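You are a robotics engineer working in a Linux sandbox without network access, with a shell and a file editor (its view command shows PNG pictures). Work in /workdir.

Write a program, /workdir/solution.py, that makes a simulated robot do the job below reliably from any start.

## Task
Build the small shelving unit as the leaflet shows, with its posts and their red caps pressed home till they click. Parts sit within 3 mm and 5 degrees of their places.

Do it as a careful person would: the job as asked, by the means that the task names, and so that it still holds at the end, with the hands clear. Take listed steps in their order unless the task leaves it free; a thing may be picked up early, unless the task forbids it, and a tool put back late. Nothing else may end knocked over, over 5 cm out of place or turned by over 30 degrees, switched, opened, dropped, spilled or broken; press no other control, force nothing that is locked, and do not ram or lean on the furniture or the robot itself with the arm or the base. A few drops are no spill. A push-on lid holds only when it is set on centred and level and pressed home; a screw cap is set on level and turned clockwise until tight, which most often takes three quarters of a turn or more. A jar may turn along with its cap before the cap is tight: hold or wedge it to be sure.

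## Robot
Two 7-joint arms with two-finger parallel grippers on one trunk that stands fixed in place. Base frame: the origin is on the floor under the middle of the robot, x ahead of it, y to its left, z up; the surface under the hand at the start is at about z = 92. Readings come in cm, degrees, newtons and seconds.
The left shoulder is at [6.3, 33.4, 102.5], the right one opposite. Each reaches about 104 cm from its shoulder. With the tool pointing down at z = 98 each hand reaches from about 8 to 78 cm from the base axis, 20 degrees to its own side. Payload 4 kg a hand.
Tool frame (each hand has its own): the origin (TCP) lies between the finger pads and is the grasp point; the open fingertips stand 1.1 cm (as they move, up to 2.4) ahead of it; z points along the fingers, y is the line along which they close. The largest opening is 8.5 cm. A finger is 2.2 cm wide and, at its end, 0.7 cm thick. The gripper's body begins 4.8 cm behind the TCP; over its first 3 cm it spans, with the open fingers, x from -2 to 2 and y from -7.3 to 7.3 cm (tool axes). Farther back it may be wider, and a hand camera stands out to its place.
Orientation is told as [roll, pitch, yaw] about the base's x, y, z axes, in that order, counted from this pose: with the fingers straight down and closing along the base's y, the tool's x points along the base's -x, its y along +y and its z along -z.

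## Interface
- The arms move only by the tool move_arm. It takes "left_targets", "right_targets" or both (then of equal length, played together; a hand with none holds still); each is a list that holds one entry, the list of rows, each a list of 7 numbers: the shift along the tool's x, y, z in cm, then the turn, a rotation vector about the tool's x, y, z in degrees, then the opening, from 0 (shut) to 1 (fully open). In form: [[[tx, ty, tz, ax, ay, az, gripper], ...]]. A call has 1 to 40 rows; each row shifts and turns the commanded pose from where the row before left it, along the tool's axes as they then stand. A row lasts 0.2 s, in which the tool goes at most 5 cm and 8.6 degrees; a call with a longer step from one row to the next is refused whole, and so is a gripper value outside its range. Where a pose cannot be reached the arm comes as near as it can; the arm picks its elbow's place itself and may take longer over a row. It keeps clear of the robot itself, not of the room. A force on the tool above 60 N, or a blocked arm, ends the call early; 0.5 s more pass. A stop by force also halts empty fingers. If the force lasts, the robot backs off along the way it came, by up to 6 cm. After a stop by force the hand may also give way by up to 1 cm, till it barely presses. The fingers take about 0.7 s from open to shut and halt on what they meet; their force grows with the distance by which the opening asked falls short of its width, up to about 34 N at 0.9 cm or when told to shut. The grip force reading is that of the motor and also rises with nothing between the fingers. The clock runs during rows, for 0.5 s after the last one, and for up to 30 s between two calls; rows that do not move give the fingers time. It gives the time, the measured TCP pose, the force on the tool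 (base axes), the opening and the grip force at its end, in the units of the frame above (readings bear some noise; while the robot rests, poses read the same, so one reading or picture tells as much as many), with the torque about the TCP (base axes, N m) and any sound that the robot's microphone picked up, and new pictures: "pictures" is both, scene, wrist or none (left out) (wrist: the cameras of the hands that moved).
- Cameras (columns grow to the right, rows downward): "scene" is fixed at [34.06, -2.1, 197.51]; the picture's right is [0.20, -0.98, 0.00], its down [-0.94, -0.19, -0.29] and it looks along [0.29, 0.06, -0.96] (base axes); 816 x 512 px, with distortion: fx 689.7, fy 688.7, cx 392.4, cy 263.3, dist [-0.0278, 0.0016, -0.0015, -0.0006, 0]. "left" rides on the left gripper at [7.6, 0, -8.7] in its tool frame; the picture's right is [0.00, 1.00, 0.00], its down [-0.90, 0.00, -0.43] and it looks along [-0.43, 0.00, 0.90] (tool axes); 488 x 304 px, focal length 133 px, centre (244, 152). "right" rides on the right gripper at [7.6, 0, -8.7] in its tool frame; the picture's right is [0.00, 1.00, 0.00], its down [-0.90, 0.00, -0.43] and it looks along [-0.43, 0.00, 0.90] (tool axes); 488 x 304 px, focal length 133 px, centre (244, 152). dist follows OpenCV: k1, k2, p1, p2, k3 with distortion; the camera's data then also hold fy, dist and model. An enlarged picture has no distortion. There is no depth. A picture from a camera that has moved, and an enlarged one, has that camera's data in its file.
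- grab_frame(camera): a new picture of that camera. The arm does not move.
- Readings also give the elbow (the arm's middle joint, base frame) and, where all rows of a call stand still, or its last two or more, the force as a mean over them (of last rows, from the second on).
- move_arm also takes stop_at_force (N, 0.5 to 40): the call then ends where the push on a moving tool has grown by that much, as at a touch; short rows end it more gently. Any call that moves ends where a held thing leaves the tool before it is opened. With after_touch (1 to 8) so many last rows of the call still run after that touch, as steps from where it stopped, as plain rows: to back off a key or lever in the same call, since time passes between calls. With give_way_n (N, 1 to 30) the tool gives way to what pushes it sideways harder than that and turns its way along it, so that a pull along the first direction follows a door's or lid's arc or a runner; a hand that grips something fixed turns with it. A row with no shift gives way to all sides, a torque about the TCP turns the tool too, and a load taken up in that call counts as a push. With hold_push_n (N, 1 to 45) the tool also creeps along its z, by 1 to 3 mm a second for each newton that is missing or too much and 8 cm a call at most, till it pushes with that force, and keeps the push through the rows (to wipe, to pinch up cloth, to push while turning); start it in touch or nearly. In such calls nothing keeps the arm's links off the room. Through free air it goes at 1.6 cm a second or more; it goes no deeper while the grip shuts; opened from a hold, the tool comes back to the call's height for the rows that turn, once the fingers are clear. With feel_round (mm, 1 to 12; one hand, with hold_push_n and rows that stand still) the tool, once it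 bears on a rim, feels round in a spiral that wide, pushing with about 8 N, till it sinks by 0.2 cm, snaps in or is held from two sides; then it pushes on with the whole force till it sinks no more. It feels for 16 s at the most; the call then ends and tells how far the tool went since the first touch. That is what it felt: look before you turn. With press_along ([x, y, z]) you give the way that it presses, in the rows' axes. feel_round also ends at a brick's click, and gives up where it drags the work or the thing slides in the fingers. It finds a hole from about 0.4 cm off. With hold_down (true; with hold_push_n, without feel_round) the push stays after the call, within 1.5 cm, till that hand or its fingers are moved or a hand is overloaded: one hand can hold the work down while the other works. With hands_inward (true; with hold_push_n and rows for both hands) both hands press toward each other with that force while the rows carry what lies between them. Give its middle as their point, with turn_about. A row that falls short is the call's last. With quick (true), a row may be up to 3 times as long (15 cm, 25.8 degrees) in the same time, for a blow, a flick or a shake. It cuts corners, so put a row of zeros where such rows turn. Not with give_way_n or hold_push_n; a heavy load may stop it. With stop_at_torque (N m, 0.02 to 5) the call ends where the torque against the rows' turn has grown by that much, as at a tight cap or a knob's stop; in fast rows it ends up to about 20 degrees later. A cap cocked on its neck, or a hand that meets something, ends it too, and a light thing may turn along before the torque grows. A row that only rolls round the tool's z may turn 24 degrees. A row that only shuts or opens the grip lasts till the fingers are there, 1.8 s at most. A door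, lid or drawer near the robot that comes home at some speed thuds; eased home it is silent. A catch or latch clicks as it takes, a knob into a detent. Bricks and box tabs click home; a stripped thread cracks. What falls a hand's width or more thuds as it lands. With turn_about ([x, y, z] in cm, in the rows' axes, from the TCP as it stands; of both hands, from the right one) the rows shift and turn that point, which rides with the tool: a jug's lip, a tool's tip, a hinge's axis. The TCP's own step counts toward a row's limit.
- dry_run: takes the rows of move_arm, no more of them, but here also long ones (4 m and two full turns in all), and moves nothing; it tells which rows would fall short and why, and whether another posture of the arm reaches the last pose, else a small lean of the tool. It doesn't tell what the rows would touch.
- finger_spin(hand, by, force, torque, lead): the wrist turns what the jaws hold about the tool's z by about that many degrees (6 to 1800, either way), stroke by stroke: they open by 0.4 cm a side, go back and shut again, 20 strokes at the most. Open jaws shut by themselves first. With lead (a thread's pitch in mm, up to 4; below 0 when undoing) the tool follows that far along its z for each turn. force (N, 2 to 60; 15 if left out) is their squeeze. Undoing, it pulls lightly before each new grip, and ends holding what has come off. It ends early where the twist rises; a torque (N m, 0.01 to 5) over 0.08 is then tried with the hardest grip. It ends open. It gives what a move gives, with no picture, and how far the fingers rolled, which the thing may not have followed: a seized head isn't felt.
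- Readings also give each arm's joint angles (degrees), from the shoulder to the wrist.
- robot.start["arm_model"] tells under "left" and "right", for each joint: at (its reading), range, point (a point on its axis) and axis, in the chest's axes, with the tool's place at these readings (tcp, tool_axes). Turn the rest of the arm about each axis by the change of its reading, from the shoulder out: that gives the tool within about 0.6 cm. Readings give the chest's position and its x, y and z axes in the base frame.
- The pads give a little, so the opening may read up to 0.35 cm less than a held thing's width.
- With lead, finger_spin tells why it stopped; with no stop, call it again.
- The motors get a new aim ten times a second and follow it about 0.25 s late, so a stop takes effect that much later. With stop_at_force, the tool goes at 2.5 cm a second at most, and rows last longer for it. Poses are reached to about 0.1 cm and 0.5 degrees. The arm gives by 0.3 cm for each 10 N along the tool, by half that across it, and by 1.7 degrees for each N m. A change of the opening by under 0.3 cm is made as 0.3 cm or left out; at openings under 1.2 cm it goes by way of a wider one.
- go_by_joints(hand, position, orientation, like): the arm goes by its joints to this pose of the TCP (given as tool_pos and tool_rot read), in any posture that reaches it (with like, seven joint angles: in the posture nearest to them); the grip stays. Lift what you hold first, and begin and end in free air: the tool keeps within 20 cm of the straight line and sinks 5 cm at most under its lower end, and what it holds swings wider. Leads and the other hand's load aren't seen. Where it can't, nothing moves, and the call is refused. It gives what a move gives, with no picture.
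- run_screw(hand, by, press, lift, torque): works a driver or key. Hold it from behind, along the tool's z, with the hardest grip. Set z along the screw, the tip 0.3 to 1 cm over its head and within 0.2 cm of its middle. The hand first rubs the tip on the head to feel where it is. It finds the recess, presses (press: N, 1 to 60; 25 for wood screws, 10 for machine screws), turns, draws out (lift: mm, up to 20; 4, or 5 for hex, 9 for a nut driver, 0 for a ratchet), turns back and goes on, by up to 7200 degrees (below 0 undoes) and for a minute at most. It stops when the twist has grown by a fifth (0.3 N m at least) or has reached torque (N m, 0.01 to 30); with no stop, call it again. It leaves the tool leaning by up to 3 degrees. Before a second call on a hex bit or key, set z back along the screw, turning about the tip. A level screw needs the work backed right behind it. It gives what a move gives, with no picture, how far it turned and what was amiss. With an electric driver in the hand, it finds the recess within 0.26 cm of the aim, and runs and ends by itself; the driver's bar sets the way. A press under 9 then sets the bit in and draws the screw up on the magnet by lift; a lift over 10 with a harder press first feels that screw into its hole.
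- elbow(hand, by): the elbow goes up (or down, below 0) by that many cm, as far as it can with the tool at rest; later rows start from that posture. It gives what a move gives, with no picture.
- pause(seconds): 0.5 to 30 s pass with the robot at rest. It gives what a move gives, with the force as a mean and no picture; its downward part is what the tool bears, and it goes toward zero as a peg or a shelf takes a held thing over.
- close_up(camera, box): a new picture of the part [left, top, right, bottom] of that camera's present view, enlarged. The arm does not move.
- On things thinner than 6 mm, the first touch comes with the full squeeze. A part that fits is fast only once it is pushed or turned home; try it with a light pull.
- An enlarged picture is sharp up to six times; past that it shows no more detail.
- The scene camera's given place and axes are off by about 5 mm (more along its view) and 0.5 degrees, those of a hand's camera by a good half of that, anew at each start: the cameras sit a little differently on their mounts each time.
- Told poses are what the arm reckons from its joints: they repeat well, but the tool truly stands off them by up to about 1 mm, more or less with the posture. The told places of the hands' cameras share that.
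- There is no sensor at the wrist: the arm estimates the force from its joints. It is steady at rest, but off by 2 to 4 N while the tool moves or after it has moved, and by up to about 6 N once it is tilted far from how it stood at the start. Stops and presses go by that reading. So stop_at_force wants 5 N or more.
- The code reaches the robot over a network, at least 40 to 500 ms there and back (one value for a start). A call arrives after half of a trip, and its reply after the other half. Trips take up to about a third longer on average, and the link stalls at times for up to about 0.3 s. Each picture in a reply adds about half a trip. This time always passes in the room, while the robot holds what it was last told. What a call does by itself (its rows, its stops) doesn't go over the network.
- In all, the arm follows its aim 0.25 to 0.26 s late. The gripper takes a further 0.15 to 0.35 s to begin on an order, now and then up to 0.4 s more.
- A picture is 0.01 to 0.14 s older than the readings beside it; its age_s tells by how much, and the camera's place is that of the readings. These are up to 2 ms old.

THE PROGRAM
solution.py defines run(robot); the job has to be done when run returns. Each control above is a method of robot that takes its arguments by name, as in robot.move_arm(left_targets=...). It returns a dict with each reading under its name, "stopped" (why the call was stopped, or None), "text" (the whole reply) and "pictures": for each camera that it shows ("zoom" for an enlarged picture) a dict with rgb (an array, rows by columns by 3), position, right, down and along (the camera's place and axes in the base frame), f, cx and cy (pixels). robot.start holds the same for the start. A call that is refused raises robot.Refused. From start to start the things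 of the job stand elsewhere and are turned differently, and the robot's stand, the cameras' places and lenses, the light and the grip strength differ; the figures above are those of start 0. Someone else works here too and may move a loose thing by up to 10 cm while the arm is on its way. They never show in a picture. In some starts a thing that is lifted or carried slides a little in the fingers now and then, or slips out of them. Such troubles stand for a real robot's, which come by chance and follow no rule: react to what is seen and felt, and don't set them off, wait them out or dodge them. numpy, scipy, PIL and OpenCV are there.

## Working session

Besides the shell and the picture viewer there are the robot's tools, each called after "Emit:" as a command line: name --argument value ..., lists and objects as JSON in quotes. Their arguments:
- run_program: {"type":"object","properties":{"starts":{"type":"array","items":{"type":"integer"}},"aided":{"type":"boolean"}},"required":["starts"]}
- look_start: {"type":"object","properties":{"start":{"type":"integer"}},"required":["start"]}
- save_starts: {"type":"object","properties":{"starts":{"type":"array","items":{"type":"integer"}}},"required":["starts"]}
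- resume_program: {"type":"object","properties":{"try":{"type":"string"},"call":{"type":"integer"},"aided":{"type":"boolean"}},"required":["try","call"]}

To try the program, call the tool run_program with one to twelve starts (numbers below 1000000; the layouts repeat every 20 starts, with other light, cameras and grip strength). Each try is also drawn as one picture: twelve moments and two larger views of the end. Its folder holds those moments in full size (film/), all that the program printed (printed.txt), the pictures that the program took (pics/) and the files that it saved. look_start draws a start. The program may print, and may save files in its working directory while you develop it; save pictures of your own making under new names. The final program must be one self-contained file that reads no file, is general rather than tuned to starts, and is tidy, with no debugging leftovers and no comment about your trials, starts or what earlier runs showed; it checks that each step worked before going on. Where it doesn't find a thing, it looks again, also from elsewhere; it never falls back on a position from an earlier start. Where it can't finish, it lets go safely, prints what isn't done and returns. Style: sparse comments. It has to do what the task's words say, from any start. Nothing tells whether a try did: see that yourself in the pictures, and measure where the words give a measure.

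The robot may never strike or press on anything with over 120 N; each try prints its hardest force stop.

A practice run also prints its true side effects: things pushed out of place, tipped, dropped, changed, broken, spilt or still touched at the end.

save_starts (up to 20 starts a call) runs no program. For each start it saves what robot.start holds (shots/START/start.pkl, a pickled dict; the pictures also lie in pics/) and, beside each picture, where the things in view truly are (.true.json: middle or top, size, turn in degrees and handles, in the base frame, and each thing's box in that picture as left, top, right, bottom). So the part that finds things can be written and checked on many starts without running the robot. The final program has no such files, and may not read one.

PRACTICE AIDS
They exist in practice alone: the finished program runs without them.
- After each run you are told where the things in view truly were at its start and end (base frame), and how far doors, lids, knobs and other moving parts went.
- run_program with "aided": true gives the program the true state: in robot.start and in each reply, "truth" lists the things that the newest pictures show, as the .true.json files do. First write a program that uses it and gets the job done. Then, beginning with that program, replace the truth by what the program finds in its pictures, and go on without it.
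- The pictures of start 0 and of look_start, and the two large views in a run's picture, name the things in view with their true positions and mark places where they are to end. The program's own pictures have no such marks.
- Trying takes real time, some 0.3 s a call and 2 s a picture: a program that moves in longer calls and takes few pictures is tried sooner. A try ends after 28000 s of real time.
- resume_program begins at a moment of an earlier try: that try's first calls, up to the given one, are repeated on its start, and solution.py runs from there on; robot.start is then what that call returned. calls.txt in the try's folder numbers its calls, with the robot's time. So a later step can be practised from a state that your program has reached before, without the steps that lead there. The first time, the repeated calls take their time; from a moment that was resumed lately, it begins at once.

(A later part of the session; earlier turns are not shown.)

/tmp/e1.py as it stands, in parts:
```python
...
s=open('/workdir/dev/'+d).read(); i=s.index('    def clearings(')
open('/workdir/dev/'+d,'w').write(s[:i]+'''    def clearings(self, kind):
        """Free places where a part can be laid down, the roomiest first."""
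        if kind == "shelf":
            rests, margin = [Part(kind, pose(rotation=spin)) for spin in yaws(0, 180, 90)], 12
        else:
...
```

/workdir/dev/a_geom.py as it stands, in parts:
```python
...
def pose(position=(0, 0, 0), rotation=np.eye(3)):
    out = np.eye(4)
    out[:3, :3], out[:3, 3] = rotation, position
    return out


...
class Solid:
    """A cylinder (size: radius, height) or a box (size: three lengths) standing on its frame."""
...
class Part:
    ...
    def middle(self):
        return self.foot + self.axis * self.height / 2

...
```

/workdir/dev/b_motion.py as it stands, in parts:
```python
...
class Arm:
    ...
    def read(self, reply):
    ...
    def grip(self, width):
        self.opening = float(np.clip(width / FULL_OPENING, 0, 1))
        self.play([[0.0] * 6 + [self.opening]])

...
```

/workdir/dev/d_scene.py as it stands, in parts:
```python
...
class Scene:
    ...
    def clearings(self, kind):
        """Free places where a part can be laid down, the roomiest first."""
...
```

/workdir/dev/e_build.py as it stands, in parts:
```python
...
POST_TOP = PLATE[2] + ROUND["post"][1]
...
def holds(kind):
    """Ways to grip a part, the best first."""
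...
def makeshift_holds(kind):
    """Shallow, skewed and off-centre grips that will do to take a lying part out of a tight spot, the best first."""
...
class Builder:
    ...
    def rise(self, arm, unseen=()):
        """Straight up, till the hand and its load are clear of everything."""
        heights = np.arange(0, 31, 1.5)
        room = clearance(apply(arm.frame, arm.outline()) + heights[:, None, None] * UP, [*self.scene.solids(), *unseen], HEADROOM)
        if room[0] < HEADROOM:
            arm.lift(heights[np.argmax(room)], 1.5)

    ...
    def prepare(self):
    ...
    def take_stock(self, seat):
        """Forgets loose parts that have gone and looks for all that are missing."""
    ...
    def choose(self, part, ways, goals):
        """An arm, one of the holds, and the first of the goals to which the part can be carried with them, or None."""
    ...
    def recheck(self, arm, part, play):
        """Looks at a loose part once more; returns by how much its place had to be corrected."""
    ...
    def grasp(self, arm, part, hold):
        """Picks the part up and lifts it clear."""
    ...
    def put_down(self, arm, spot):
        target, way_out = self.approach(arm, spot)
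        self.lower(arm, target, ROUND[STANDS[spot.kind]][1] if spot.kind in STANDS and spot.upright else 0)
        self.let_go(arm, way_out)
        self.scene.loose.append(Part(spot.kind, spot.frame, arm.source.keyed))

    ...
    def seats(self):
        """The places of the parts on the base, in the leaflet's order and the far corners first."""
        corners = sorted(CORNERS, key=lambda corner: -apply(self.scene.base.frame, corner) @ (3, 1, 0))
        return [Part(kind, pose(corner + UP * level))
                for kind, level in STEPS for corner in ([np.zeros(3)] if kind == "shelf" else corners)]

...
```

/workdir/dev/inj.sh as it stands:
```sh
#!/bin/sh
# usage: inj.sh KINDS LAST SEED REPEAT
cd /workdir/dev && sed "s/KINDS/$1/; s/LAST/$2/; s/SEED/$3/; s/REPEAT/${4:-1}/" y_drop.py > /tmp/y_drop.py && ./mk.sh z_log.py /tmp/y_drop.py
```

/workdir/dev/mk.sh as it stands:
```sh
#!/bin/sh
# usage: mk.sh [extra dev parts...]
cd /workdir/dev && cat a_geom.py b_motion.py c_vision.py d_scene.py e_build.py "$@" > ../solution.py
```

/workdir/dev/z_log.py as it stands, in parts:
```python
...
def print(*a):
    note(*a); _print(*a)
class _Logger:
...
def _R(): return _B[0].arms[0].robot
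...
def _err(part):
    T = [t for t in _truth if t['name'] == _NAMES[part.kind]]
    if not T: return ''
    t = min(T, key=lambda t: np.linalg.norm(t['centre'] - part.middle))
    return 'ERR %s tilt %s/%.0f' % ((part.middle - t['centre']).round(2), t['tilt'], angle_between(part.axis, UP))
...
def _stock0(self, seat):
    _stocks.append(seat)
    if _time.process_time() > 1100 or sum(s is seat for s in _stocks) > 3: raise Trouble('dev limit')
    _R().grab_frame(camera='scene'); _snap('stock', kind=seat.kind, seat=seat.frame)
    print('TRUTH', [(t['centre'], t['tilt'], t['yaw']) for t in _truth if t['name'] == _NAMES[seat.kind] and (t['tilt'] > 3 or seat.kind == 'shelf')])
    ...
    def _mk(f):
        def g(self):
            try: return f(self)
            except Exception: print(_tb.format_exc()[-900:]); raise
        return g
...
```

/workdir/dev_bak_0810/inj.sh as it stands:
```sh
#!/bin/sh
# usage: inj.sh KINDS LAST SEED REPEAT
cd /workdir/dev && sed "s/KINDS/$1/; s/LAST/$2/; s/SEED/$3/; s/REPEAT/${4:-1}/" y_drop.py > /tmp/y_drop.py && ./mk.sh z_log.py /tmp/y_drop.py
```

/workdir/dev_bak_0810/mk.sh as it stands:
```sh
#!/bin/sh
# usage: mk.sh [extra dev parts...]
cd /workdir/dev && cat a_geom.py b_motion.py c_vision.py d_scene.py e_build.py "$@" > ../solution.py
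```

Emit:
run_program --starts '[70,71,72,73,74,75]'

```text
start 70: the program ran to its end; ended at 1048 s after 501 calls; force stops 0; side effects: none; picture: runs/025_start70/film.png
truly, at the start (base frame, cm): short spacer middle [59.5, -11.0, 95.4], turned -90.0 degrees; short spacer middle [59.5, -17.2, 95.4], turned -90.0 degrees; short spacer middle [59.5, -23.4, 95.4], turned -90.0 degrees; short spacer middle [59.5, -29.6, 95.4], turned -90.0 degrees; basket shelf middle [63.0, 28.1, 94.3], turned 0.0 degrees; long spacer middle [66.5, -11.0, 96.4], turned -90.0 degrees; long spacer middle [66.5, -17.2, 96.4], turned -90.0 degrees; long spacer middle [66.5, -23.4, 96.4], turned -90.0 degrees; long spacer middle [66.5, -29.6, 96.4], turned -90.0 degrees; basket shelf middle [63.0, 43.1, 94.3], turned 0.0 degrees; steel post middle [73.5, -11.0, 102.7], turned -90.0 degrees; steel post middle [73.5, -17.2, 102.7], turned -90.0 degrees; steel post middle [73.5, -23.4, 102.7], turned -90.0 degrees; steel post middle [73.5, -29.6, 102.7], turned -90.0 degrees; post cap middle [53.0, -11.0, 94.1], turned -90.0 degrees; post cap middle [53.0, -17.2, 94.1], turned -90.0 degrees
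truly, at the end (base frame, cm): short spacer middle [67.0, -1.0, 98.4], turned -19.0 degrees; short spacer middle [56.9, 17.0, 98.4], turned -59.0 degrees; short spacer middle [57.0, -1.0, 98.4], turned -53.0 degrees; basket shelf middle [62.0, 8.0, 101.8], turned -90.0 degrees; long spacer middle [67.0, -1.0, 106.1], turned -4.0 degrees; long spacer middle [57.0, 16.9, 106.1], turned -41.0 degrees; long spacer middle [57.0, -1.0, 106.1], turned -50.0 degrees; basket shelf middle [61.9, 7.9, 110.5], turned -90.0 degrees; steel post middle [66.9, 17.0, 103.5], turned -60.0 degrees; steel post middle [67.0, -1.0, 103.5], turned -70.0 degrees; post cap middle [66.9, 17.0, 112.7], turned -60.0 degrees; post cap middle [67.0, -1.0, 112.7], turned -119.0 degrees; post cap middle [56.9, 17.0, 112.7], turned -120.0 degrees; post cap middle [57.0, -1.0, 112.7], turned -20.0 degrees; raisin box middle [29.7, -53.8, 98.7], turned 0.0 degrees; can of soup middle [42.8, -54.0, 97.5], turned -70.0 degrees
The shelving unit is built.
cpu 165 pictures 116 calls 501

start 71: the program ran to its end; ended at 961 s after 500 calls; force stops 0; side effects: none; picture: runs/025_start71/film.png
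truly, at the start (base frame, cm): short spacer middle [59.5, -11.0, 95.4], turned -90.0 degrees; short spacer middle [59.5, -17.2, 95.4], turned -90.0 degrees; short spacer middle [59.5, -23.4, 95.4], turned -90.0 degrees; short spacer middle [59.5, -29.6, 95.4], turned -90.0 degrees; basket shelf middle [63.0, 28.1, 94.3], turned 0.0 degrees; long spacer middle [66.5, -11.0, 96.4], turned -90.0 degrees; long spacer middle [66.5, -17.2, 96.4], turned -90.0 degrees; long spacer middle [66.5, -23.4, 96.4], turned -90.0 degrees; long spacer middle [66.5, -29.6, 96.4], turned -90.0 degrees; basket shelf middle [63.0, 43.1, 94.3], turned 0.0 degrees; steel post middle [73.5, -11.0, 102.7], turned -90.0 degrees; steel post middle [73.5, -17.2, 102.7], turned -90.0 degrees; steel post middle [73.5, -23.4, 102.7], turned -90.0 degrees; steel post middle [73.5, -29.6, 102.7], turned -90.0 degrees; post cap middle [53.0, -11.0, 94.1], turned -90.0 degrees; post cap middle [53.0, -17.2, 94.1], turned -90.0 degrees
truly, at the end (base frame, cm): short spacer middle [67.0, -1.0, 98.4], turned -20.0 degrees; short spacer middle [57.0, 17.0, 98.4], turned -60.0 degrees; short spacer middle [57.0, -1.0, 98.4], turned -50.0 degrees; basket shelf middle [61.9, 8.1, 101.8], turned -90.0 degrees; long spacer middle [67.0, -1.0, 106.1], turned 8.0 degrees; long spacer middle [57.0, 17.0, 106.1], turned -40.0 degrees; long spacer middle [57.0, -1.0, 106.1], turned -48.0 degrees; basket shelf middle [62.0, 8.0, 110.5], turned -90.0 degrees; steel post middle [67.0, 17.0, 103.5], turned -60.0 degrees; steel post middle [67.0, -1.0, 103.5], turned -80.0 degrees; post cap middle [67.0, 17.0, 112.7], turned -60.0 degrees; post cap middle [67.0, -1.0, 112.7], turned -121.0 degrees; post cap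 middle [57.0, 17.0, 112.7], turned -100.0 degrees; post cap middle [57.0, -1.0, 112.7], turned -99.0 degrees; raisin box middle [29.7, -53.8, 98.7], turned 0.0 degrees; can of soup middle [42.8, -54.0, 97.5], turned -70.0 degrees
The shelving unit is built.
cpu 162 pictures 116 calls 500

start 72: the program ran to its end; ended at 945 s after 502 calls; force stops 0; side effects: none; picture: runs/025_start72/film.png
truly, at the start (base frame, cm): short spacer middle [59.5, -11.0, 95.4], turned -90.0 degrees; short spacer middle [59.5, -17.2, 95.4], turned -90.0 degrees; short spacer middle [59.5, -23.4, 95.4], turned -90.0 degrees; short spacer middle [59.5, -29.6, 95.4], turned -90.0 degrees; basket shelf middle [63.0, 28.1, 94.3], turned 0.0 degrees; long spacer middle [66.5, -11.0, 96.4], turned -90.0 degrees; long spacer middle [66.5, -17.2, 96.4], turned -90.0 degrees; long spacer middle [66.5, -23.4, 96.4], turned -90.0 degrees; long spacer middle [66.5, -29.6, 96.4], turned -90.0 degrees; basket shelf middle [63.0, 43.1, 94.3], turned 0.0 degrees; steel post middle [73.5, -11.0, 102.7], turned -90.0 degrees; steel post middle [73.5, -17.2, 102.7], turned -90.0 degrees; steel post middle [73.5, -23.4, 102.7], turned -90.0 degrees; steel post middle [73.5, -29.6, 102.7], turned -90.0 degrees; post cap middle [53.0, -11.0, 94.1], turned -90.0 degrees; post cap middle [53.0, -17.2, 94.1], turned -90.0 degrees
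truly, at the end (base frame, cm): short spacer middle [67.0, -1.0, 98.4], turned -19.0 degrees; short spacer middle [56.9, 16.9, 98.4], turned -58.0 degrees; short spacer middle [57.0, -1.0, 98.4], turned -51.0 degrees; basket shelf middle [62.0, 8.0, 101.8], turned -90.0 degrees; long spacer middle [67.0, -1.0, 106.1], turned 9.0 degrees; long spacer middle [57.0, 17.0, 106.1], turned -40.0 degrees; long spacer middle [57.0, -1.0, 106.1], turned -47.0 degrees; basket shelf middle [62.0, 7.9, 110.5], turned -90.0 degrees; steel post middle [67.0, -1.0, 103.5], turned -79.0 degrees; post cap middle [67.0, 17.0, 112.7], turned -60.0 degrees; post cap middle [67.0, -1.0, 112.7], turned -120.0 degrees; post cap middle [57.0, 17.0, 112.7], turned -109.0 degrees; post cap middle [57.0, -1.0, 112.7], turned -20.0 degrees; raisin box middle [29.7, -53.8, 98.7], turned 0.0 degrees; can of soup middle [42.8, -54.0, 97.5], turned -70.0 degrees; mug middle [33.5, 54.3, 95.8], turned 168.0 degrees
The shelving unit is built.
cpu 167 pictures 116 calls 502

start 73: the program ran to its end; ended at 1004 s after 504 calls; force stops 0; side effects: none; picture: runs/025_start73/film.png
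truly, at the start (base frame, cm): short spacer middle [59.5, -11.0, 95.4], turned -90.0 degrees; short spacer middle [59.5, -17.2, 95.4], turned -90.0 degrees; short spacer middle [59.5, -23.4, 95.4], turned -90.0 degrees; short spacer middle [59.5, -29.6, 95.4], turned -90.0 degrees; basket shelf middle [63.0, 28.1, 94.3], turned 0.0 degrees; long spacer middle [66.5, -11.0, 96.4], turned -90.0 degrees; long spacer middle [66.5, -17.2, 96.4], turned -90.0 degrees; long spacer middle [66.5, -23.4, 96.4], turned -90.0 degrees; long spacer middle [66.5, -29.6, 96.4], turned -90.0 degrees; basket shelf middle [63.0, 43.1, 94.3], turned 0.0 degrees; steel post middle [73.5, -11.0, 102.7], turned -90.0 degrees; steel post middle [73.5, -17.2, 102.7], turned -90.0 degrees; steel post middle [73.5, -23.4, 102.7], turned -90.0 degrees; steel post middle [73.5, -29.6, 102.7], turned -90.0 degrees; post cap middle [53.0, -11.0, 94.1], turned -90.0 degrees; post cap middle [53.0, -17.2, 94.1], turned -90.0 degrees
truly, at the end (base frame, cm): short spacer middle [67.0, -1.0, 98.4], turned -19.0 degrees; short spacer middle [57.0, 17.0, 98.4], turned -58.0 degrees; short spacer middle [57.0, -1.0, 98.4], turned -50.0 degrees; basket shelf middle [62.0, 8.1, 101.8], turned -90.0 degrees; long spacer middle [67.0, -1.0, 106.1], turned 10.0 degrees; long spacer middle [57.0, 16.9, 106.1], turned -40.0 degrees; long spacer middle [57.0, -1.1, 106.1], turned -49.0 degrees; basket shelf middle [62.1, 8.0, 110.5], turned -90.0 degrees; steel post middle [67.0, 17.0, 103.5], turned -60.0 degrees; steel post middle [67.0, -1.0, 103.5], turned -80.0 degrees; post cap middle [67.0, 17.0, 112.7], turned -60.0 degrees; post cap middle [67.0, -1.0, 112.7], turned -120.0 degrees; post cap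 middle [57.0, 17.0, 112.7], turned -110.0 degrees; post cap middle [57.0, -1.0, 112.7], turned -20.0 degrees; raisin box middle [29.7, -53.8, 98.7], turned 0.0 degrees; can of soup middle [42.8, -54.0, 97.5], turned -70.0 degrees
The shelving unit is built.
cpu 165 pictures 116 calls 504

start 74: the program ran to its end; ended at 1158 s after 501 calls; force stops 0; side effects: none; picture: runs/025_start74/film.png
truly, at the start (base frame, cm): short spacer middle [59.5, -11.0, 95.4], turned -90.0 degrees; short spacer middle [59.5, -17.2, 95.4], turned -90.0 degrees; short spacer middle [59.5, -23.4, 95.4], turned -90.0 degrees; short spacer middle [59.5, -29.6, 95.4], turned -90.0 degrees; basket shelf middle [63.0, 28.1, 94.3], turned 0.0 degrees; long spacer middle [66.5, -11.0, 96.4], turned -90.0 degrees; long spacer middle [66.5, -17.2, 96.4], turned -90.0 degrees; long spacer middle [66.5, -23.4, 96.4], turned -90.0 degrees; long spacer middle [66.5, -29.6, 96.4], turned -90.0 degrees; basket shelf middle [63.0, 43.1, 94.3], turned 0.0 degrees; steel post middle [73.5, -11.0, 102.7], turned -90.0 degrees; steel post middle [73.5, -17.2, 102.7], turned -90.0 degrees; steel post middle [73.5, -23.4, 102.7], turned -90.0 degrees; steel post middle [73.5, -29.6, 102.7], turned -90.0 degrees; post cap middle [53.0, -11.0, 94.1], turned -90.0 degrees; post cap middle [53.0, -17.2, 94.1], turned -90.0 degrees
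truly, at the end (base frame, cm): short spacer middle [66.9, -1.0, 98.4], turned -19.0 degrees; short spacer middle [56.9, 17.0, 98.4], turned -60.0 degrees; short spacer middle [57.0, -1.0, 98.4], turned -51.0 degrees; basket shelf middle [62.0, 7.9, 101.8], turned -90.0 degrees; long spacer middle [66.9, 17.0, 106.1], turned -10.0 degrees; long spacer middle [67.0, -1.0, 106.1], turned 10.0 degrees; long spacer middle [57.0, 17.0, 106.1], turned -39.0 degrees; long spacer middle [57.0, -1.0, 106.1], turned -49.0 degrees; basket shelf middle [61.9, 7.9, 110.5], turned -90.0 degrees; steel post middle [66.9, 17.0, 103.5], turned -59.0 degrees; steel post middle [67.0, -1.0, 103.5], turned -80.0 degrees; steel post middle [56.9, 17.0, 103.5], turned -50.0 degrees; post cap middle [66.9, 17.0, 112.7], turned -50.0 degrees; post cap middle [67.0, -1.0, 112.7], turned -120.0 degrees; post cap middle [56.9, 17.0, 112.7], turned -109.0 degrees; post cap middle [57.0, -1.0, 112.7], turned -21.0 degrees
The shelving unit is built.
cpu 164 pictures 116 calls 501

start 75: the program ran to its end; ended at 1113 s after 503 calls; force stops 0; side effects: none; picture: runs/025_start75/film.png
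truly, at the start (base frame, cm): short spacer middle [59.5, -11.0, 95.4], turned -90.0 degrees; short spacer middle [59.5, -17.2, 95.4], turned -90.0 degrees; short spacer middle [59.5, -23.4, 95.4], turned -90.0 degrees; short spacer middle [59.5, -29.6, 95.4], turned -90.0 degrees; basket shelf middle [63.0, 28.1, 94.3], turned 0.0 degrees; long spacer middle [66.5, -11.0, 96.4], turned -90.0 degrees; long spacer middle [66.5, -17.2, 96.4], turned -90.0 degrees; long spacer middle [66.5, -23.4, 96.4], turned -90.0 degrees; long spacer middle [66.5, -29.6, 96.4], turned -90.0 degrees; basket shelf middle [63.0, 43.1, 94.3], turned 0.0 degrees; steel post middle [73.5, -11.0, 102.7], turned -90.0 degrees; steel post middle [73.5, -17.2, 102.7], turned -90.0 degrees; steel post middle [73.5, -23.4, 102.7], turned -90.0 degrees; steel post middle [73.5, -29.6, 102.7], turned -90.0 degrees; post cap middle [53.0, -11.0, 94.1], turned -90.0 degrees; post cap middle [53.0, -17.2, 94.1], turned -90.0 degrees
truly, at the end (base frame, cm): short spacer middle [66.9, -1.0, 98.4], turned -19.0 degrees; short spacer middle [57.0, 17.1, 98.4], turned -59.0 degrees; short spacer middle [57.0, -1.0, 98.4], turned -51.0 degrees; basket shelf middle [61.9, 8.0, 101.8], turned -90.0 degrees; long spacer middle [67.0, -1.0, 106.1], turned 12.0 degrees; long spacer middle [57.0, 17.0, 106.1], turned -40.0 degrees; long spacer middle [57.0, -1.0, 106.1], turned -47.0 degrees; basket shelf middle [61.9, 8.0, 110.5], turned -90.0 degrees; steel post middle [67.0, -1.0, 103.5], turned -80.0 degrees; post cap middle [67.0, 17.0, 112.7], turned -61.0 degrees; post cap middle [67.0, -1.0, 112.7], turned -119.0 degrees; post cap middle [57.0, 17.0, 112.7], turned -120.0 degrees; post cap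 middle [57.0, -1.0, 112.7], turned -30.0 degrees; raisin box middle [29.7, -53.8, 98.7], turned 0.0 degrees; can of soup middle [42.8, -54.0, 97.5], turned -70.0 degrees; mug middle [33.5, 54.3, 95.8], turned 168.0 degrees
The shelving unit is built.
cpu 166 pictures 116 calls 503
```

```bash
cd /workdir/dev && cat > x_make.py <<'EOF'

def _build(self):
    self.prepare(); S = self.scene
    first = abs(_R().start['left_tool_pos'][0] - 36.12) < 0.03
    kind, picks = ('cap', (24, 196, 384, 292, 212)) if first else ('short spacer', (52, 96, 24, 64, 140))
    seat = [s for s in self.seats() if s.kind == kind][0]
    home = [p for p in S.loose if p.kind == kind]; mine = max(home, key=lambda p: p.middle[1]); home = [p.middle for p in home if p is not mine]
    for idx in (None, *picks):
        part = max((p for p in S.loose if p.kind == kind), key=lambda p: min(np.linalg.norm(p.middle - h) for h in home))
        ways = holds(kind) if idx is None else makeshift_holds(kind)[idx:]
        arm, hold, spot = self.choose(part, ways, S.clearings(kind))
        print('TRY', idx, [i for i, w in enumerate(ways) if w is hold], 'w %.2f slack %.2f' % (hold.width, hold.slack))
        try:
            self.grasp(arm, part, hold); print('  width', arm.width); self.put_down(arm, spot)
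            print('  recheck', '%.2f' % self.recheck(arm, S.loose[-1], 0.5), _err(S.loose[-1]))
        except Astray as news:
            print('  ASTRAY', news); self.active.grip(max(self.active.width, 3.0)); self.rise(self.active, [Solid(pose(S.base.foot), (100, POST_TOP))])
            _stocks.clear(); self.take_stock(seat)
Builder.build = _mk(_build)
EOF
./mk.sh z_log.py x_make.py
```

```text
(no output)
```

Emit:
run_program --starts '[63,69]' --aided true

```text
start 63: the program ran to its end; ended at 546 s after 208 calls; force stops 0; side effects: none; picture: runs/026_start63/film.png
truly, at the start (base frame, cm): short spacer middle [59.5, -11.0, 95.4], turned -90.0 degrees; short spacer middle [59.5, -17.2, 95.4], turned -90.0 degrees; short spacer middle [59.5, -23.4, 95.4], turned -90.0 degrees; short spacer middle [59.5, -29.6, 95.4], turned -90.0 degrees; basket shelf middle [63.0, 28.1, 94.3], turned 0.0 degrees; long spacer middle [66.5, -11.0, 96.4], turned -90.0 degrees; long spacer middle [66.5, -17.2, 96.4], turned -90.0 degrees; long spacer middle [66.5, -23.4, 96.4], turned -90.0 degrees; long spacer middle [66.5, -29.6, 96.4], turned -90.0 degrees; basket shelf middle [63.0, 43.1, 94.3], turned 0.0 degrees; steel post middle [73.5, -11.0, 102.7], turned -90.0 degrees; steel post middle [73.5, -17.2, 102.7], turned -90.0 degrees; steel post middle [73.5, -23.4, 102.7], turned -90.0 degrees; steel post middle [73.5, -29.6, 102.7], turned -90.0 degrees; post cap middle [53.0, -11.0, 94.1], turned -90.0 degrees; post cap middle [53.0, -17.2, 94.1], turned -90.0 degrees
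truly, at the end (base frame, cm): short spacer middle [59.5, -11.0, 95.4], turned -90.0 degrees; short spacer middle [59.5, -17.2, 95.4], turned -90.0 degrees; short spacer middle [59.5, -23.4, 95.4], turned -90.0 degrees; short spacer middle [59.5, -29.6, 95.4], turned -90.0 degrees; basket shelf middle [63.0, 28.1, 94.3], turned 0.0 degrees; long spacer middle [66.5, -11.0, 96.4], turned -90.0 degrees; long spacer middle [66.5, -17.2, 96.4], turned -90.0 degrees; long spacer middle [66.5, -23.4, 96.4], turned -90.0 degrees; long spacer middle [66.5, -29.6, 96.4], turned -90.0 degrees; basket shelf middle [63.0, 43.1, 94.3], turned 0.0 degrees; steel post middle [73.5, -11.0, 102.7], turned -90.0 degrees; steel post middle [73.5, -17.2, 102.7], turned -90.0 degrees; steel post middle [73.5, -23.4, 102.7], turned -90.0 degrees; steel post middle [73.5, -29.6, 102.7], turned -90.0 degrees; post cap middle [37.2, -2.3, 92.9], turned 23.0 degrees; post cap middle [53.0, -17.2, 94.1], turned -90.0 degrees
TRY None [4] w 1.90 slack 0.35
  width 1.88
put_down cap [37.  -0.5 92.9] ax [0. 1. 0.]
  recheck 0.11 ERR [ 0.   -0.12  0.  ] tilt 90/90
TRY 24 [0] w 1.80 slack 0.47
grasp right cap [37.1  -0.52 92.9 ] ax [0.02 1.   0.  ] hold [-1.52 -0.    0.9 ] [ 1.  0. -0.] ERR [ 0.   -0.12  0.  ] tilt 90/90
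  width 1.76
put_down cap [37.   7.  92.9] ax [0. 1. 0.]
  recheck 0.07 ERR [ 0.03 -0.13  0.  ] tilt 90/90
TRY 196 [0] w 2.55 slack 1.22
grasp right cap [36.93  6.97 92.9 ] ax [-0.  1.  0.] hold [-1.89 -0.5   1.77] [ 1.  0. -0.] ERR [ 0.03 -0.13  0.  ] tilt 90/90
  ASTRAY the cap is not where it was
TRUTH [([35.1, 5.9, 92.9], 90, -1.0)]
FOUND [([35.2, 5.7, 92.9], 90)] missing 0 cpu 84
TRY 384 [0] w 2.51 slack 1.18
grasp left cap [35.17  5.72 92.9 ] ax [-0.  1.  0.] hold [-2.22 -0.    0.9 ] [ 1.  0. -0.] ERR [ 0.07 -0.18  0.  ] tilt 90/90
  width 2.32
put_down cap [37.  -2.  92.9] ax [0. 1. 0.]
  recheck 0.14 ERR [-0.02 -0.16  0.  ] tilt 90/90
TRY 292 [0] w 1.90 slack 0.57
grasp left cap [36.88 -2.06 92.9 ] ax [0.01 1.   0.  ] hold [-2.24  0.    1.62] [ 1.  0. -0.] ERR [-0.02 -0.16  0.  ] tilt 90/90
  width 1.88
put_down cap [37.   5.5 92.9] ax [0. 1. 0.]
  recheck 0.17 ERR [ 0.06 -0.05  0.  ] tilt 90/90
TRY 212 [0] w 2.55 slack 1.22
grasp left cap [37.16  5.45 92.9 ] ax [0.02 1.   0.  ] hold [-1.89  0.5   1.77] [1. 0. 0.] ERR [ 0.06 -0.05  0.  ] tilt 90/90
  width 1.92
put_down cap [37.  -2.  92.9] ax [0. 1. 0.]
  ASTRAY the cap is not where it was
TRUTH [([37.2, -2.3, 92.9], 90, 23.0)]
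FOUND [([37.2, -2.4, 92.9], 90)] missing 0 cpu 110
Not done, still to be fitted: 2 x shelf, 4 x long spacer, 4 x short spacer, 4 x cap, 4 x post
cpu 109 pictures 64 calls 208

start 69: the program ran to its end; ended at 342 s after 158 calls; force stops 0; side effects: none; picture: runs/026_start69/film.png
truly, at the start (base frame, cm): short spacer middle [59.5, -11.0, 95.4], turned -90.0 degrees; short spacer middle [59.5, -17.2, 95.4], turned -90.0 degrees; short spacer middle [59.5, -23.4, 95.4], turned -90.0 degrees; short spacer middle [59.5, -29.6, 95.4], turned -90.0 degrees; basket shelf middle [63.0, 28.1, 94.3], turned 0.0 degrees; long spacer middle [66.5, -11.0, 96.4], turned -90.0 degrees; long spacer middle [66.5, -17.2, 96.4], turned -90.0 degrees; long spacer middle [66.5, -23.4, 96.4], turned -90.0 degrees; long spacer middle [66.5, -29.6, 96.4], turned -90.0 degrees; basket shelf middle [63.0, 43.1, 94.3], turned 0.0 degrees; steel post middle [73.5, -11.0, 102.7], turned -90.0 degrees; steel post middle [73.5, -17.2, 102.7], turned -90.0 degrees; steel post middle [73.5, -23.4, 102.7], turned -90.0 degrees; steel post middle [73.5, -29.6, 102.7], turned -90.0 degrees; post cap middle [53.0, -11.0, 94.1], turned -90.0 degrees; post cap middle [53.0, -17.2, 94.1], turned -90.0 degrees
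truly, at the end (base frame, cm): short spacer middle [36.0, 10.0, 93.0], turned 31.0 degrees; short spacer middle [59.5, -17.2, 95.4], turned -90.0 degrees; short spacer middle [59.5, -23.4, 95.4], turned -90.0 degrees; short spacer middle [59.5, -29.6, 95.4], turned -90.0 degrees; basket shelf middle [63.0, 28.1, 94.3], turned 0.0 degrees; long spacer middle [66.5, -11.0, 96.4], turned -90.0 degrees; long spacer middle [66.5, -17.2, 96.4], turned -90.0 degrees; long spacer middle [66.5, -23.4, 96.4], turned -90.0 degrees; long spacer middle [66.5, -29.6, 96.4], turned -90.0 degrees; basket shelf middle [63.0, 43.1, 94.3], turned 0.0 degrees; steel post middle [73.5, -11.0, 102.7], turned -90.0 degrees; steel post middle [73.5, -17.2, 102.7], turned -90.0 degrees; steel post middle [73.5, -23.4, 102.7], turned -90.0 degrees; steel post middle [73.5, -29.6, 102.7], turned -90.0 degrees; post cap middle [53.0, -11.0, 94.1], turned -90.0 degrees; post cap middle [53.0, -17.2, 94.1], turned -90.0 degrees
TRY None [1] w 1.96 slack 0.35
  width 1.92
put_down short spacer [37.   -0.5  92.99] ax [0. 1. 0.]
  recheck 0.35 ERR [ 0.01 -0.05 -0.01] tilt 90/90
TRY 52 [0] w 1.96 slack 0.59
grasp right short spacer [37.31 -0.35 92.99] ax [0. 1. 0.] hold [-1.9   0.    4.05] [ 1.  0. -0.] ERR [ 0.01 -0.05 -0.01] tilt 90/90
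  width 2.0
put_down short spacer [37.   10.   92.99] ax [0. 1. 0.]
  recheck 0.05 ERR [ 0.03 -0.07 -0.01] tilt 90/90
TRY 96 [0] w 1.96 slack 0.59
grasp left short spacer [37.03 10.03 92.99] ax [-0.  1.  0.] hold [-2.24  0.    2.25] [ 1.  0. -0.] ERR [ 0.03 -0.07 -0.01] tilt 90/90
  width 1.92
put_down short spacer [37.   -0.5  92.99] ax [0. 1. 0.]
  recheck 0.36 ERR [ 0.05  0.11 -0.01] tilt 90/90
TRY 24 [0] w 3.95 slack 2.58
grasp left short spacer [37.35 -0.59 92.99] ax [0. 1. 0.] hold [-1.34 -0.    2.25] [ 1.  0. -0.] ERR [ 0.05  0.11 -0.01] tilt 90/90
  width 2.0
put_down short spacer [37.   10.   92.99] ax [0. 1. 0.]
  recheck 0.79 ERR [ 0.08  0.03 -0.01] tilt 90/90
TRY 64 [0] w 4.50 slack 3.13
grasp left short spacer [36.98  9.83 92.99] ax [0.5  0.87 0.  ] hold [-1.69 -0.78  2.25] [ 1.  0. -0.] ERR [ 0.08  0.03 -0.01] tilt 90/90
  width 4.48
put_down short spacer [37.   -0.5  92.99] ax [0. 1. 0.]
  recheck 0.16 ERR [ 0.09 -0.09 -0.01] tilt 90/90
TRY 140 [0] w 2.90 slack 1.53
grasp left short spacer [36.89 -0.59 92.99] ax [-0.01  1.    0.  ] hold [-2.2  -0.52  0.3 ] [ 1. -0. -0.] ERR [ 0.09 -0.09 -0.01] tilt 90/90
  width 1.92
put_down short spacer [37.   10.   92.99] ax [0. 1. 0.]
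  recheck 1.79 ERR [-0.04  0.01 -0.01] tilt 90/90
Not done, still to be fitted: 2 x shelf, 4 x long spacer, 4 x short spacer, 4 x cap, 4 x post
cpu 67 pictures 36 calls 158
```

```bash
cd /workdir/dev && sed -i 's/sum(s is seat for s in _stocks) > 3/sum(s is seat for s in _stocks) > 5/' z_log.py && ./inj.sh '{"shelf":1.0}' 18 7 2 && cat >> ../solution.py <<'EOF'
STEPS = (("post", 0.8), ("shelf", 3.0), ("shelf", 5.2))
EOF
tail -3 ../solution.py
```

```text
_seats = Builder.seats
Builder.seats = lambda self: _seats(self)[:18]
STEPS = (("post", 0.8), ("shelf", 3.0), ("shelf", 5.2))
```

Emit:
run_program --starts '[76,77]' --aided true

```text
start 76: the program ran to its end; ended at 668 s after 339 calls; force stops 0; side effects: none; picture: runs/027_start76/film.png
truly, at the start (base frame, cm): short spacer middle [59.5, -11.0, 95.4], turned -90.0 degrees; short spacer middle [59.5, -17.2, 95.4], turned -90.0 degrees; short spacer middle [59.5, -23.4, 95.4], turned -90.0 degrees; short spacer middle [59.5, -29.6, 95.4], turned -90.0 degrees; basket shelf middle [63.0, 28.1, 94.3], turned 0.0 degrees; long spacer middle [66.5, -11.0, 96.4], turned -90.0 degrees; long spacer middle [66.5, -17.2, 96.4], turned -90.0 degrees; long spacer middle [66.5, -23.4, 96.4], turned -90.0 degrees; long spacer middle [66.5, -29.6, 96.4], turned -90.0 degrees; basket shelf middle [63.0, 43.1, 94.3], turned 0.0 degrees; steel post middle [73.5, -11.0, 102.7], turned -90.0 degrees; steel post middle [73.5, -17.2, 102.7], turned -90.0 degrees; steel post middle [73.5, -23.4, 102.7], turned -90.0 degrees; steel post middle [73.5, -29.6, 102.7], turned -90.0 degrees; post cap middle [53.0, -11.0, 94.1], turned -90.0 degrees; post cap middle [53.0, -17.2, 94.1], turned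 -90.0 degrees
truly, at the end (base frame, cm): short spacer middle [59.5, -11.0, 95.4], turned -90.0 degrees; short spacer middle [59.5, -17.2, 95.4], turned -90.0 degrees; short spacer middle [59.5, -23.4, 95.4], turned -90.0 degrees; short spacer middle [59.5, -29.6, 95.4], turned -90.0 degrees; basket shelf middle [36.9, -3.6, 93.1], turned 0.0 degrees; long spacer middle [66.5, -11.0, 96.4], turned -90.0 degrees; long spacer middle [66.5, -17.2, 96.4], turned -90.0 degrees; long spacer middle [66.5, -23.4, 96.4], turned -90.0 degrees; long spacer middle [66.5, -29.6, 96.4], turned -90.0 degrees; basket shelf middle [63.0, 43.1, 94.3], turned 0.0 degrees; steel post middle [67.0, 17.0, 103.5], turned -61.0 degrees; steel post middle [67.0, -1.0, 103.5], turned -80.0 degrees; steel post middle [57.0, 17.0, 103.5], turned -50.0 degrees; steel post middle [57.0, -1.0, 103.5], turned -70.0 degrees; post cap middle [53.0, -11.0, 94.1], turned -90.0 degrees; post cap middle [53.0, -17.2, 94.1], turned -90.0 degrees
put_down shelf [37.   -0.5  93.02] ax [0. 0. 1.]
DROP shelf [ 38.35  19.12 120.1 ] ax [0.05 0.   1.  ]
Looking round again: the shelf was dropped.
TRUTH [([37.0, 17.8, 93.1], 0, 4.0), ([63.0, 43.1, 94.3], 0, 0.0)]
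FOUND [([62.9, 42.9, 94.2], 0), ([37.0, 17.8, 93.0], 0)] missing 0 cpu 153
put_down shelf [37.   -3.5  93.02] ax [0. 0. 1.]
put_down shelf [37.   17.5  93.02] ax [0. 0. 1.]
put_down shelf [37.   -3.5  93.02] ax [0. 0. 1.]
put_down shelf [37.   17.5  93.02] ax [0. 0. 1.]
put_down shelf [37.   -3.5  93.02] ax [0. 0. 1.]
put_down shelf [37.   17.5  93.02] ax [0. 0. 1.]
put_down shelf [37.   -3.5  93.02] ax [0. 0. 1.]
put_down shelf [37.   17.5  93.02] ax [0. 0. 1.]
put_down shelf [37.   -3.5  93.02] ax [0. 0. 1.]
Traceback (most recent call last):
  File "solution.py", line 1790, in g
    try: return f(self)
                ~^^^^^^
  File "solution.py", line 1675, in build
    self.fill(seat)
    ~~~~~~~~~^^^^^^
  File "solution.py", line 1750, in g
    out = f(self, *a, **k)
  File "solution.py", line 1670, in fill
    raise Trouble(f"no {seat.kind} could be brought to its place")
<run_path>.Trouble: no shelf could be brought to its place

Stopped: no shelf could be brought to its place.
Not done, still to be fitted: 2 x shelf, 4 x long spacer, 4 x short spacer, 4 x cap
cpu 206 pictures 80 calls 339

start 77: the program ran to its end; ended at 877 s after 402 calls; force stops 0; side effects: none; picture: runs/027_start77/film.png
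truly, at the start (base frame, cm): short spacer middle [59.5, -11.0, 95.4], turned -90.0 degrees; short spacer middle [59.5, -17.2, 95.4], turned -90.0 degrees; short spacer middle [59.5, -23.4, 95.4], turned -90.0 degrees; short spacer middle [59.5, -29.6, 95.4], turned -90.0 degrees; basket shelf middle [63.0, 28.1, 94.3], turned 0.0 degrees; long spacer middle [66.5, -11.0, 96.4], turned -90.0 degrees; long spacer middle [66.5, -17.2, 96.4], turned -90.0 degrees; long spacer middle [66.5, -23.4, 96.4], turned -90.0 degrees; long spacer middle [66.5, -29.6, 96.4], turned -90.0 degrees; basket shelf middle [63.0, 43.1, 94.3], turned 0.0 degrees; steel post middle [73.5, -11.0, 102.7], turned -90.0 degrees; steel post middle [73.5, -17.2, 102.7], turned -90.0 degrees; steel post middle [73.5, -23.4, 102.7], turned -90.0 degrees; steel post middle [73.5, -29.6, 102.7], turned -90.0 degrees; post cap middle [53.0, -11.0, 94.1], turned -90.0 degrees; post cap middle [53.0, -17.2, 94.1], turned -90.0 degrees
truly, at the end (base frame, cm): short spacer middle [59.5, -11.0, 95.4], turned -90.0 degrees; short spacer middle [59.5, -17.2, 95.4], turned -90.0 degrees; short spacer middle [59.5, -23.4, 95.4], turned -90.0 degrees; short spacer middle [59.5, -29.6, 95.4], turned -90.0 degrees; basket shelf middle [37.0, 20.5, 93.1], turned 0.0 degrees; long spacer middle [66.5, -11.0, 96.4], turned -90.0 degrees; long spacer middle [66.5, -17.2, 96.4], turned -90.0 degrees; long spacer middle [66.5, -23.4, 96.4], turned -90.0 degrees; long spacer middle [66.5, -29.6, 96.4], turned -90.0 degrees; basket shelf middle [63.0, 43.1, 94.3], turned 0.0 degrees; steel post middle [67.0, 17.0, 103.5], turned -56.0 degrees; steel post middle [67.0, -1.0, 103.5], turned -80.0 degrees;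 steel post middle [57.0, 17.0, 103.5], turned -51.0 degrees; steel post middle [57.0, -1.0, 103.5], turned -60.0 degrees; post cap middle [53.0, -11.0, 94.1], turned -90.0 degrees; post cap middle [53.0, -17.2, 94.1], turned -90.0 degrees
put_down shelf [37.   -0.5  93.16] ax [0. 0. 1.]
DROP shelf [ 63.04  28.   109.3 ] ax [-0.    0.01  1.  ]
Looking round again: the shelf was dropped.
TRUTH [([62.8, 27.6, 94.3], 0, -1.0), ([63.0, 43.1, 94.3], 0, 0.0)]
FOUND [([63.2, 42.9, 94.4], 0), ([62.9, 27.5, 94.4], 0)] missing 0 cpu 117
put_down shelf [37.   -0.5  93.16] ax [0. 0. 1.]
DROP shelf [ 62.81  27.46 110.81] ax [-0.01  0.    1.  ]
Looking round again: the shelf was dropped.
TRUTH [([62.7, 29.2, 94.3], 0, 1.0), ([63.0, 43.1, 94.3], 0, 0.0)]
FOUND [([63.2, 42.9, 94.4], 0), ([62.8, 29.1, 94.4], 0)] missing 0 cpu 154
put_down shelf [37.   -0.5  93.16] ax [0. 0. 1.]
put_down shelf [37.   20.5  93.16] ax [0. 0. 1.]
Looking round again: the shelf slipped from the fingers.
TRUTH [([37.1, 20.1, 93.1], 0, 0.0), ([63.0, 43.1, 94.3], 0, 0.0)]
FOUND [([63.2, 42.9, 94.4], 0), ([37.2, 20.1, 93.2], 0)] missing 0 cpu 258
put_down shelf [37.   -0.5  93.16] ax [0. 0. 1.]
put_down shelf [37.   20.5  93.16] ax [0. 0. 1.]
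put_down shelf [37.   -0.5  93.16] ax [0. 0. 1.]
put_down shelf [37.   20.5  93.16] ax [0. 0. 1.]
put_down shelf [37.   -0.5  93.16] ax [0. 0. 1.]
put_down shelf [37.   20.5  93.16] ax [0. 0. 1.]
Traceback (most recent call last):
  File "solution.py", line 1790, in g
    try: return f(self)
                ~^^^^^^
  File "solution.py", line 1675, in build
    self.fill(seat)
    ~~~~~~~~~^^^^^^
  File "solution.py", line 1750, in g
    out = f(self, *a, **k)
  File "solution.py", line 1670, in fill
    raise Trouble(f"no {seat.kind} could be brought to its place")
<run_path>.Trouble: no shelf could be brought to its place

Stopped: no shelf could be brought to its place.
Not done, still to be fitted: 2 x shelf, 4 x long spacer, 4 x short spacer, 4 x cap
cpu 286 pictures 108 calls 402
```

```bash
cd /workdir/dev && ./mk.sh && python - <<'EOF'
import ast,re,collections
s=open('/workdir/solution.py').read(); t=ast.parse(s)
words=collections.Counter(re.findall(r'[A-Za-z_]\w*',s))
defs=set()
for n in ast.walk(t):
    if isinstance(n,(ast.FunctionDef,ast.ClassDef)): defs.add(n.name)
    if isinstance(n,ast.Name) and isinstance(n.ctx,ast.Store): defs.add(n.id)
    if isinstance(n,ast.Attribute) and isinstance(n.ctx,ast.Store): defs.add(n.attr)
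    if isinstance(n,ast.alias): defs.add(n.asname or n.name)
print('once:',[d for d in defs if words[d]<2])
loads=collections.Counter(n.attr for n in ast.walk(t) if isinstance(n,ast.Attribute) and isinstance(n.ctx,ast.Load))
print('attrs never read:',{n.attr for n in ast.walk(t) if isinstance(n,ast.Attribute) and isinstance(n.ctx,ast.Store) and not loads[n.attr]})
for c in ast.walk(t):
    if isinstance(c,ast.ClassDef):
        for n in c.body:
            if isinstance(n,ast.AnnAssign) and not loads[n.target.id]: print('field never read',c.name,n.target.id)
for f in ast.walk(t):
    if isinstance(f,ast.FunctionDef):
        used={n.id for n in ast.walk(f) if isinstance(n,ast.Name) and isinstance(n.ctx,ast.Load)}
        un=[a.arg for a in f.args.args if a.arg not in used and a.arg not in('self','cls')]+[n.id for n in ast.walk(f) if isinstance(n,ast.Name) and isinstance(n.ctx,ast.Store) and n.id not in used and n.id!='_']
        if un: print(f.name,un)
L=s.split('\n'); print(len(L),'lines; longest',max(map(len,L)),sum(len(l)>125 for l in L),'over 125')
print([l.strip() for l in L if '#' in l])
EOF
grep -n "open(\|pickle\|import os\|time\." ../solution.py; awk 'length>128{print FILENAME": "FNR": "length}' a_geom.py b_motion.py c_vision.py d_scene.py e_build.py
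```

```text
once: ['angle_between']
attrs never read: set()
field never read Plan choice
field never read Plan last
1705 lines; longest 147 16 over 125
['# The kit: radius and height of its round parts, and where the four corner tubes are.', '# The glossy sides lose their colour when they are seen at a slant.', '# A shelf is darker than the board, but on the table only its bores are.', '# It looks much the same whichever way it lies, but for its bore.', '# Places of the left hand (x, y, z, heading, tilt); those of the right hand are their mirror images.', '# Directions (heading, tilt) from which the left hand looks at a thing.', '# How far a held part may have shifted and turned along its own axes.', '# Moving about', '# Looking', '# Planning a grip', '# Handling parts', '# Only its top shows well, so that is sought against two backgrounds. The socket takes out a slight lean.', '# The job']
1264:        """Only one arm is over the work at a time."""
c_vision.py: 102: 129
c_vision.py: 108: 130
d_scene.py: 18: 135
d_scene.py: 58: 132
d_scene.py: 175: 130
d_scene.py: 194: 130
d_scene.py: 199: 147
e_build.py: 12: 135
e_build.py: 40: 131
e_build.py: 46: 137
e_build.py: 154: 130
e_build.py: 178: 129
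e_build.py: 385: 131
```

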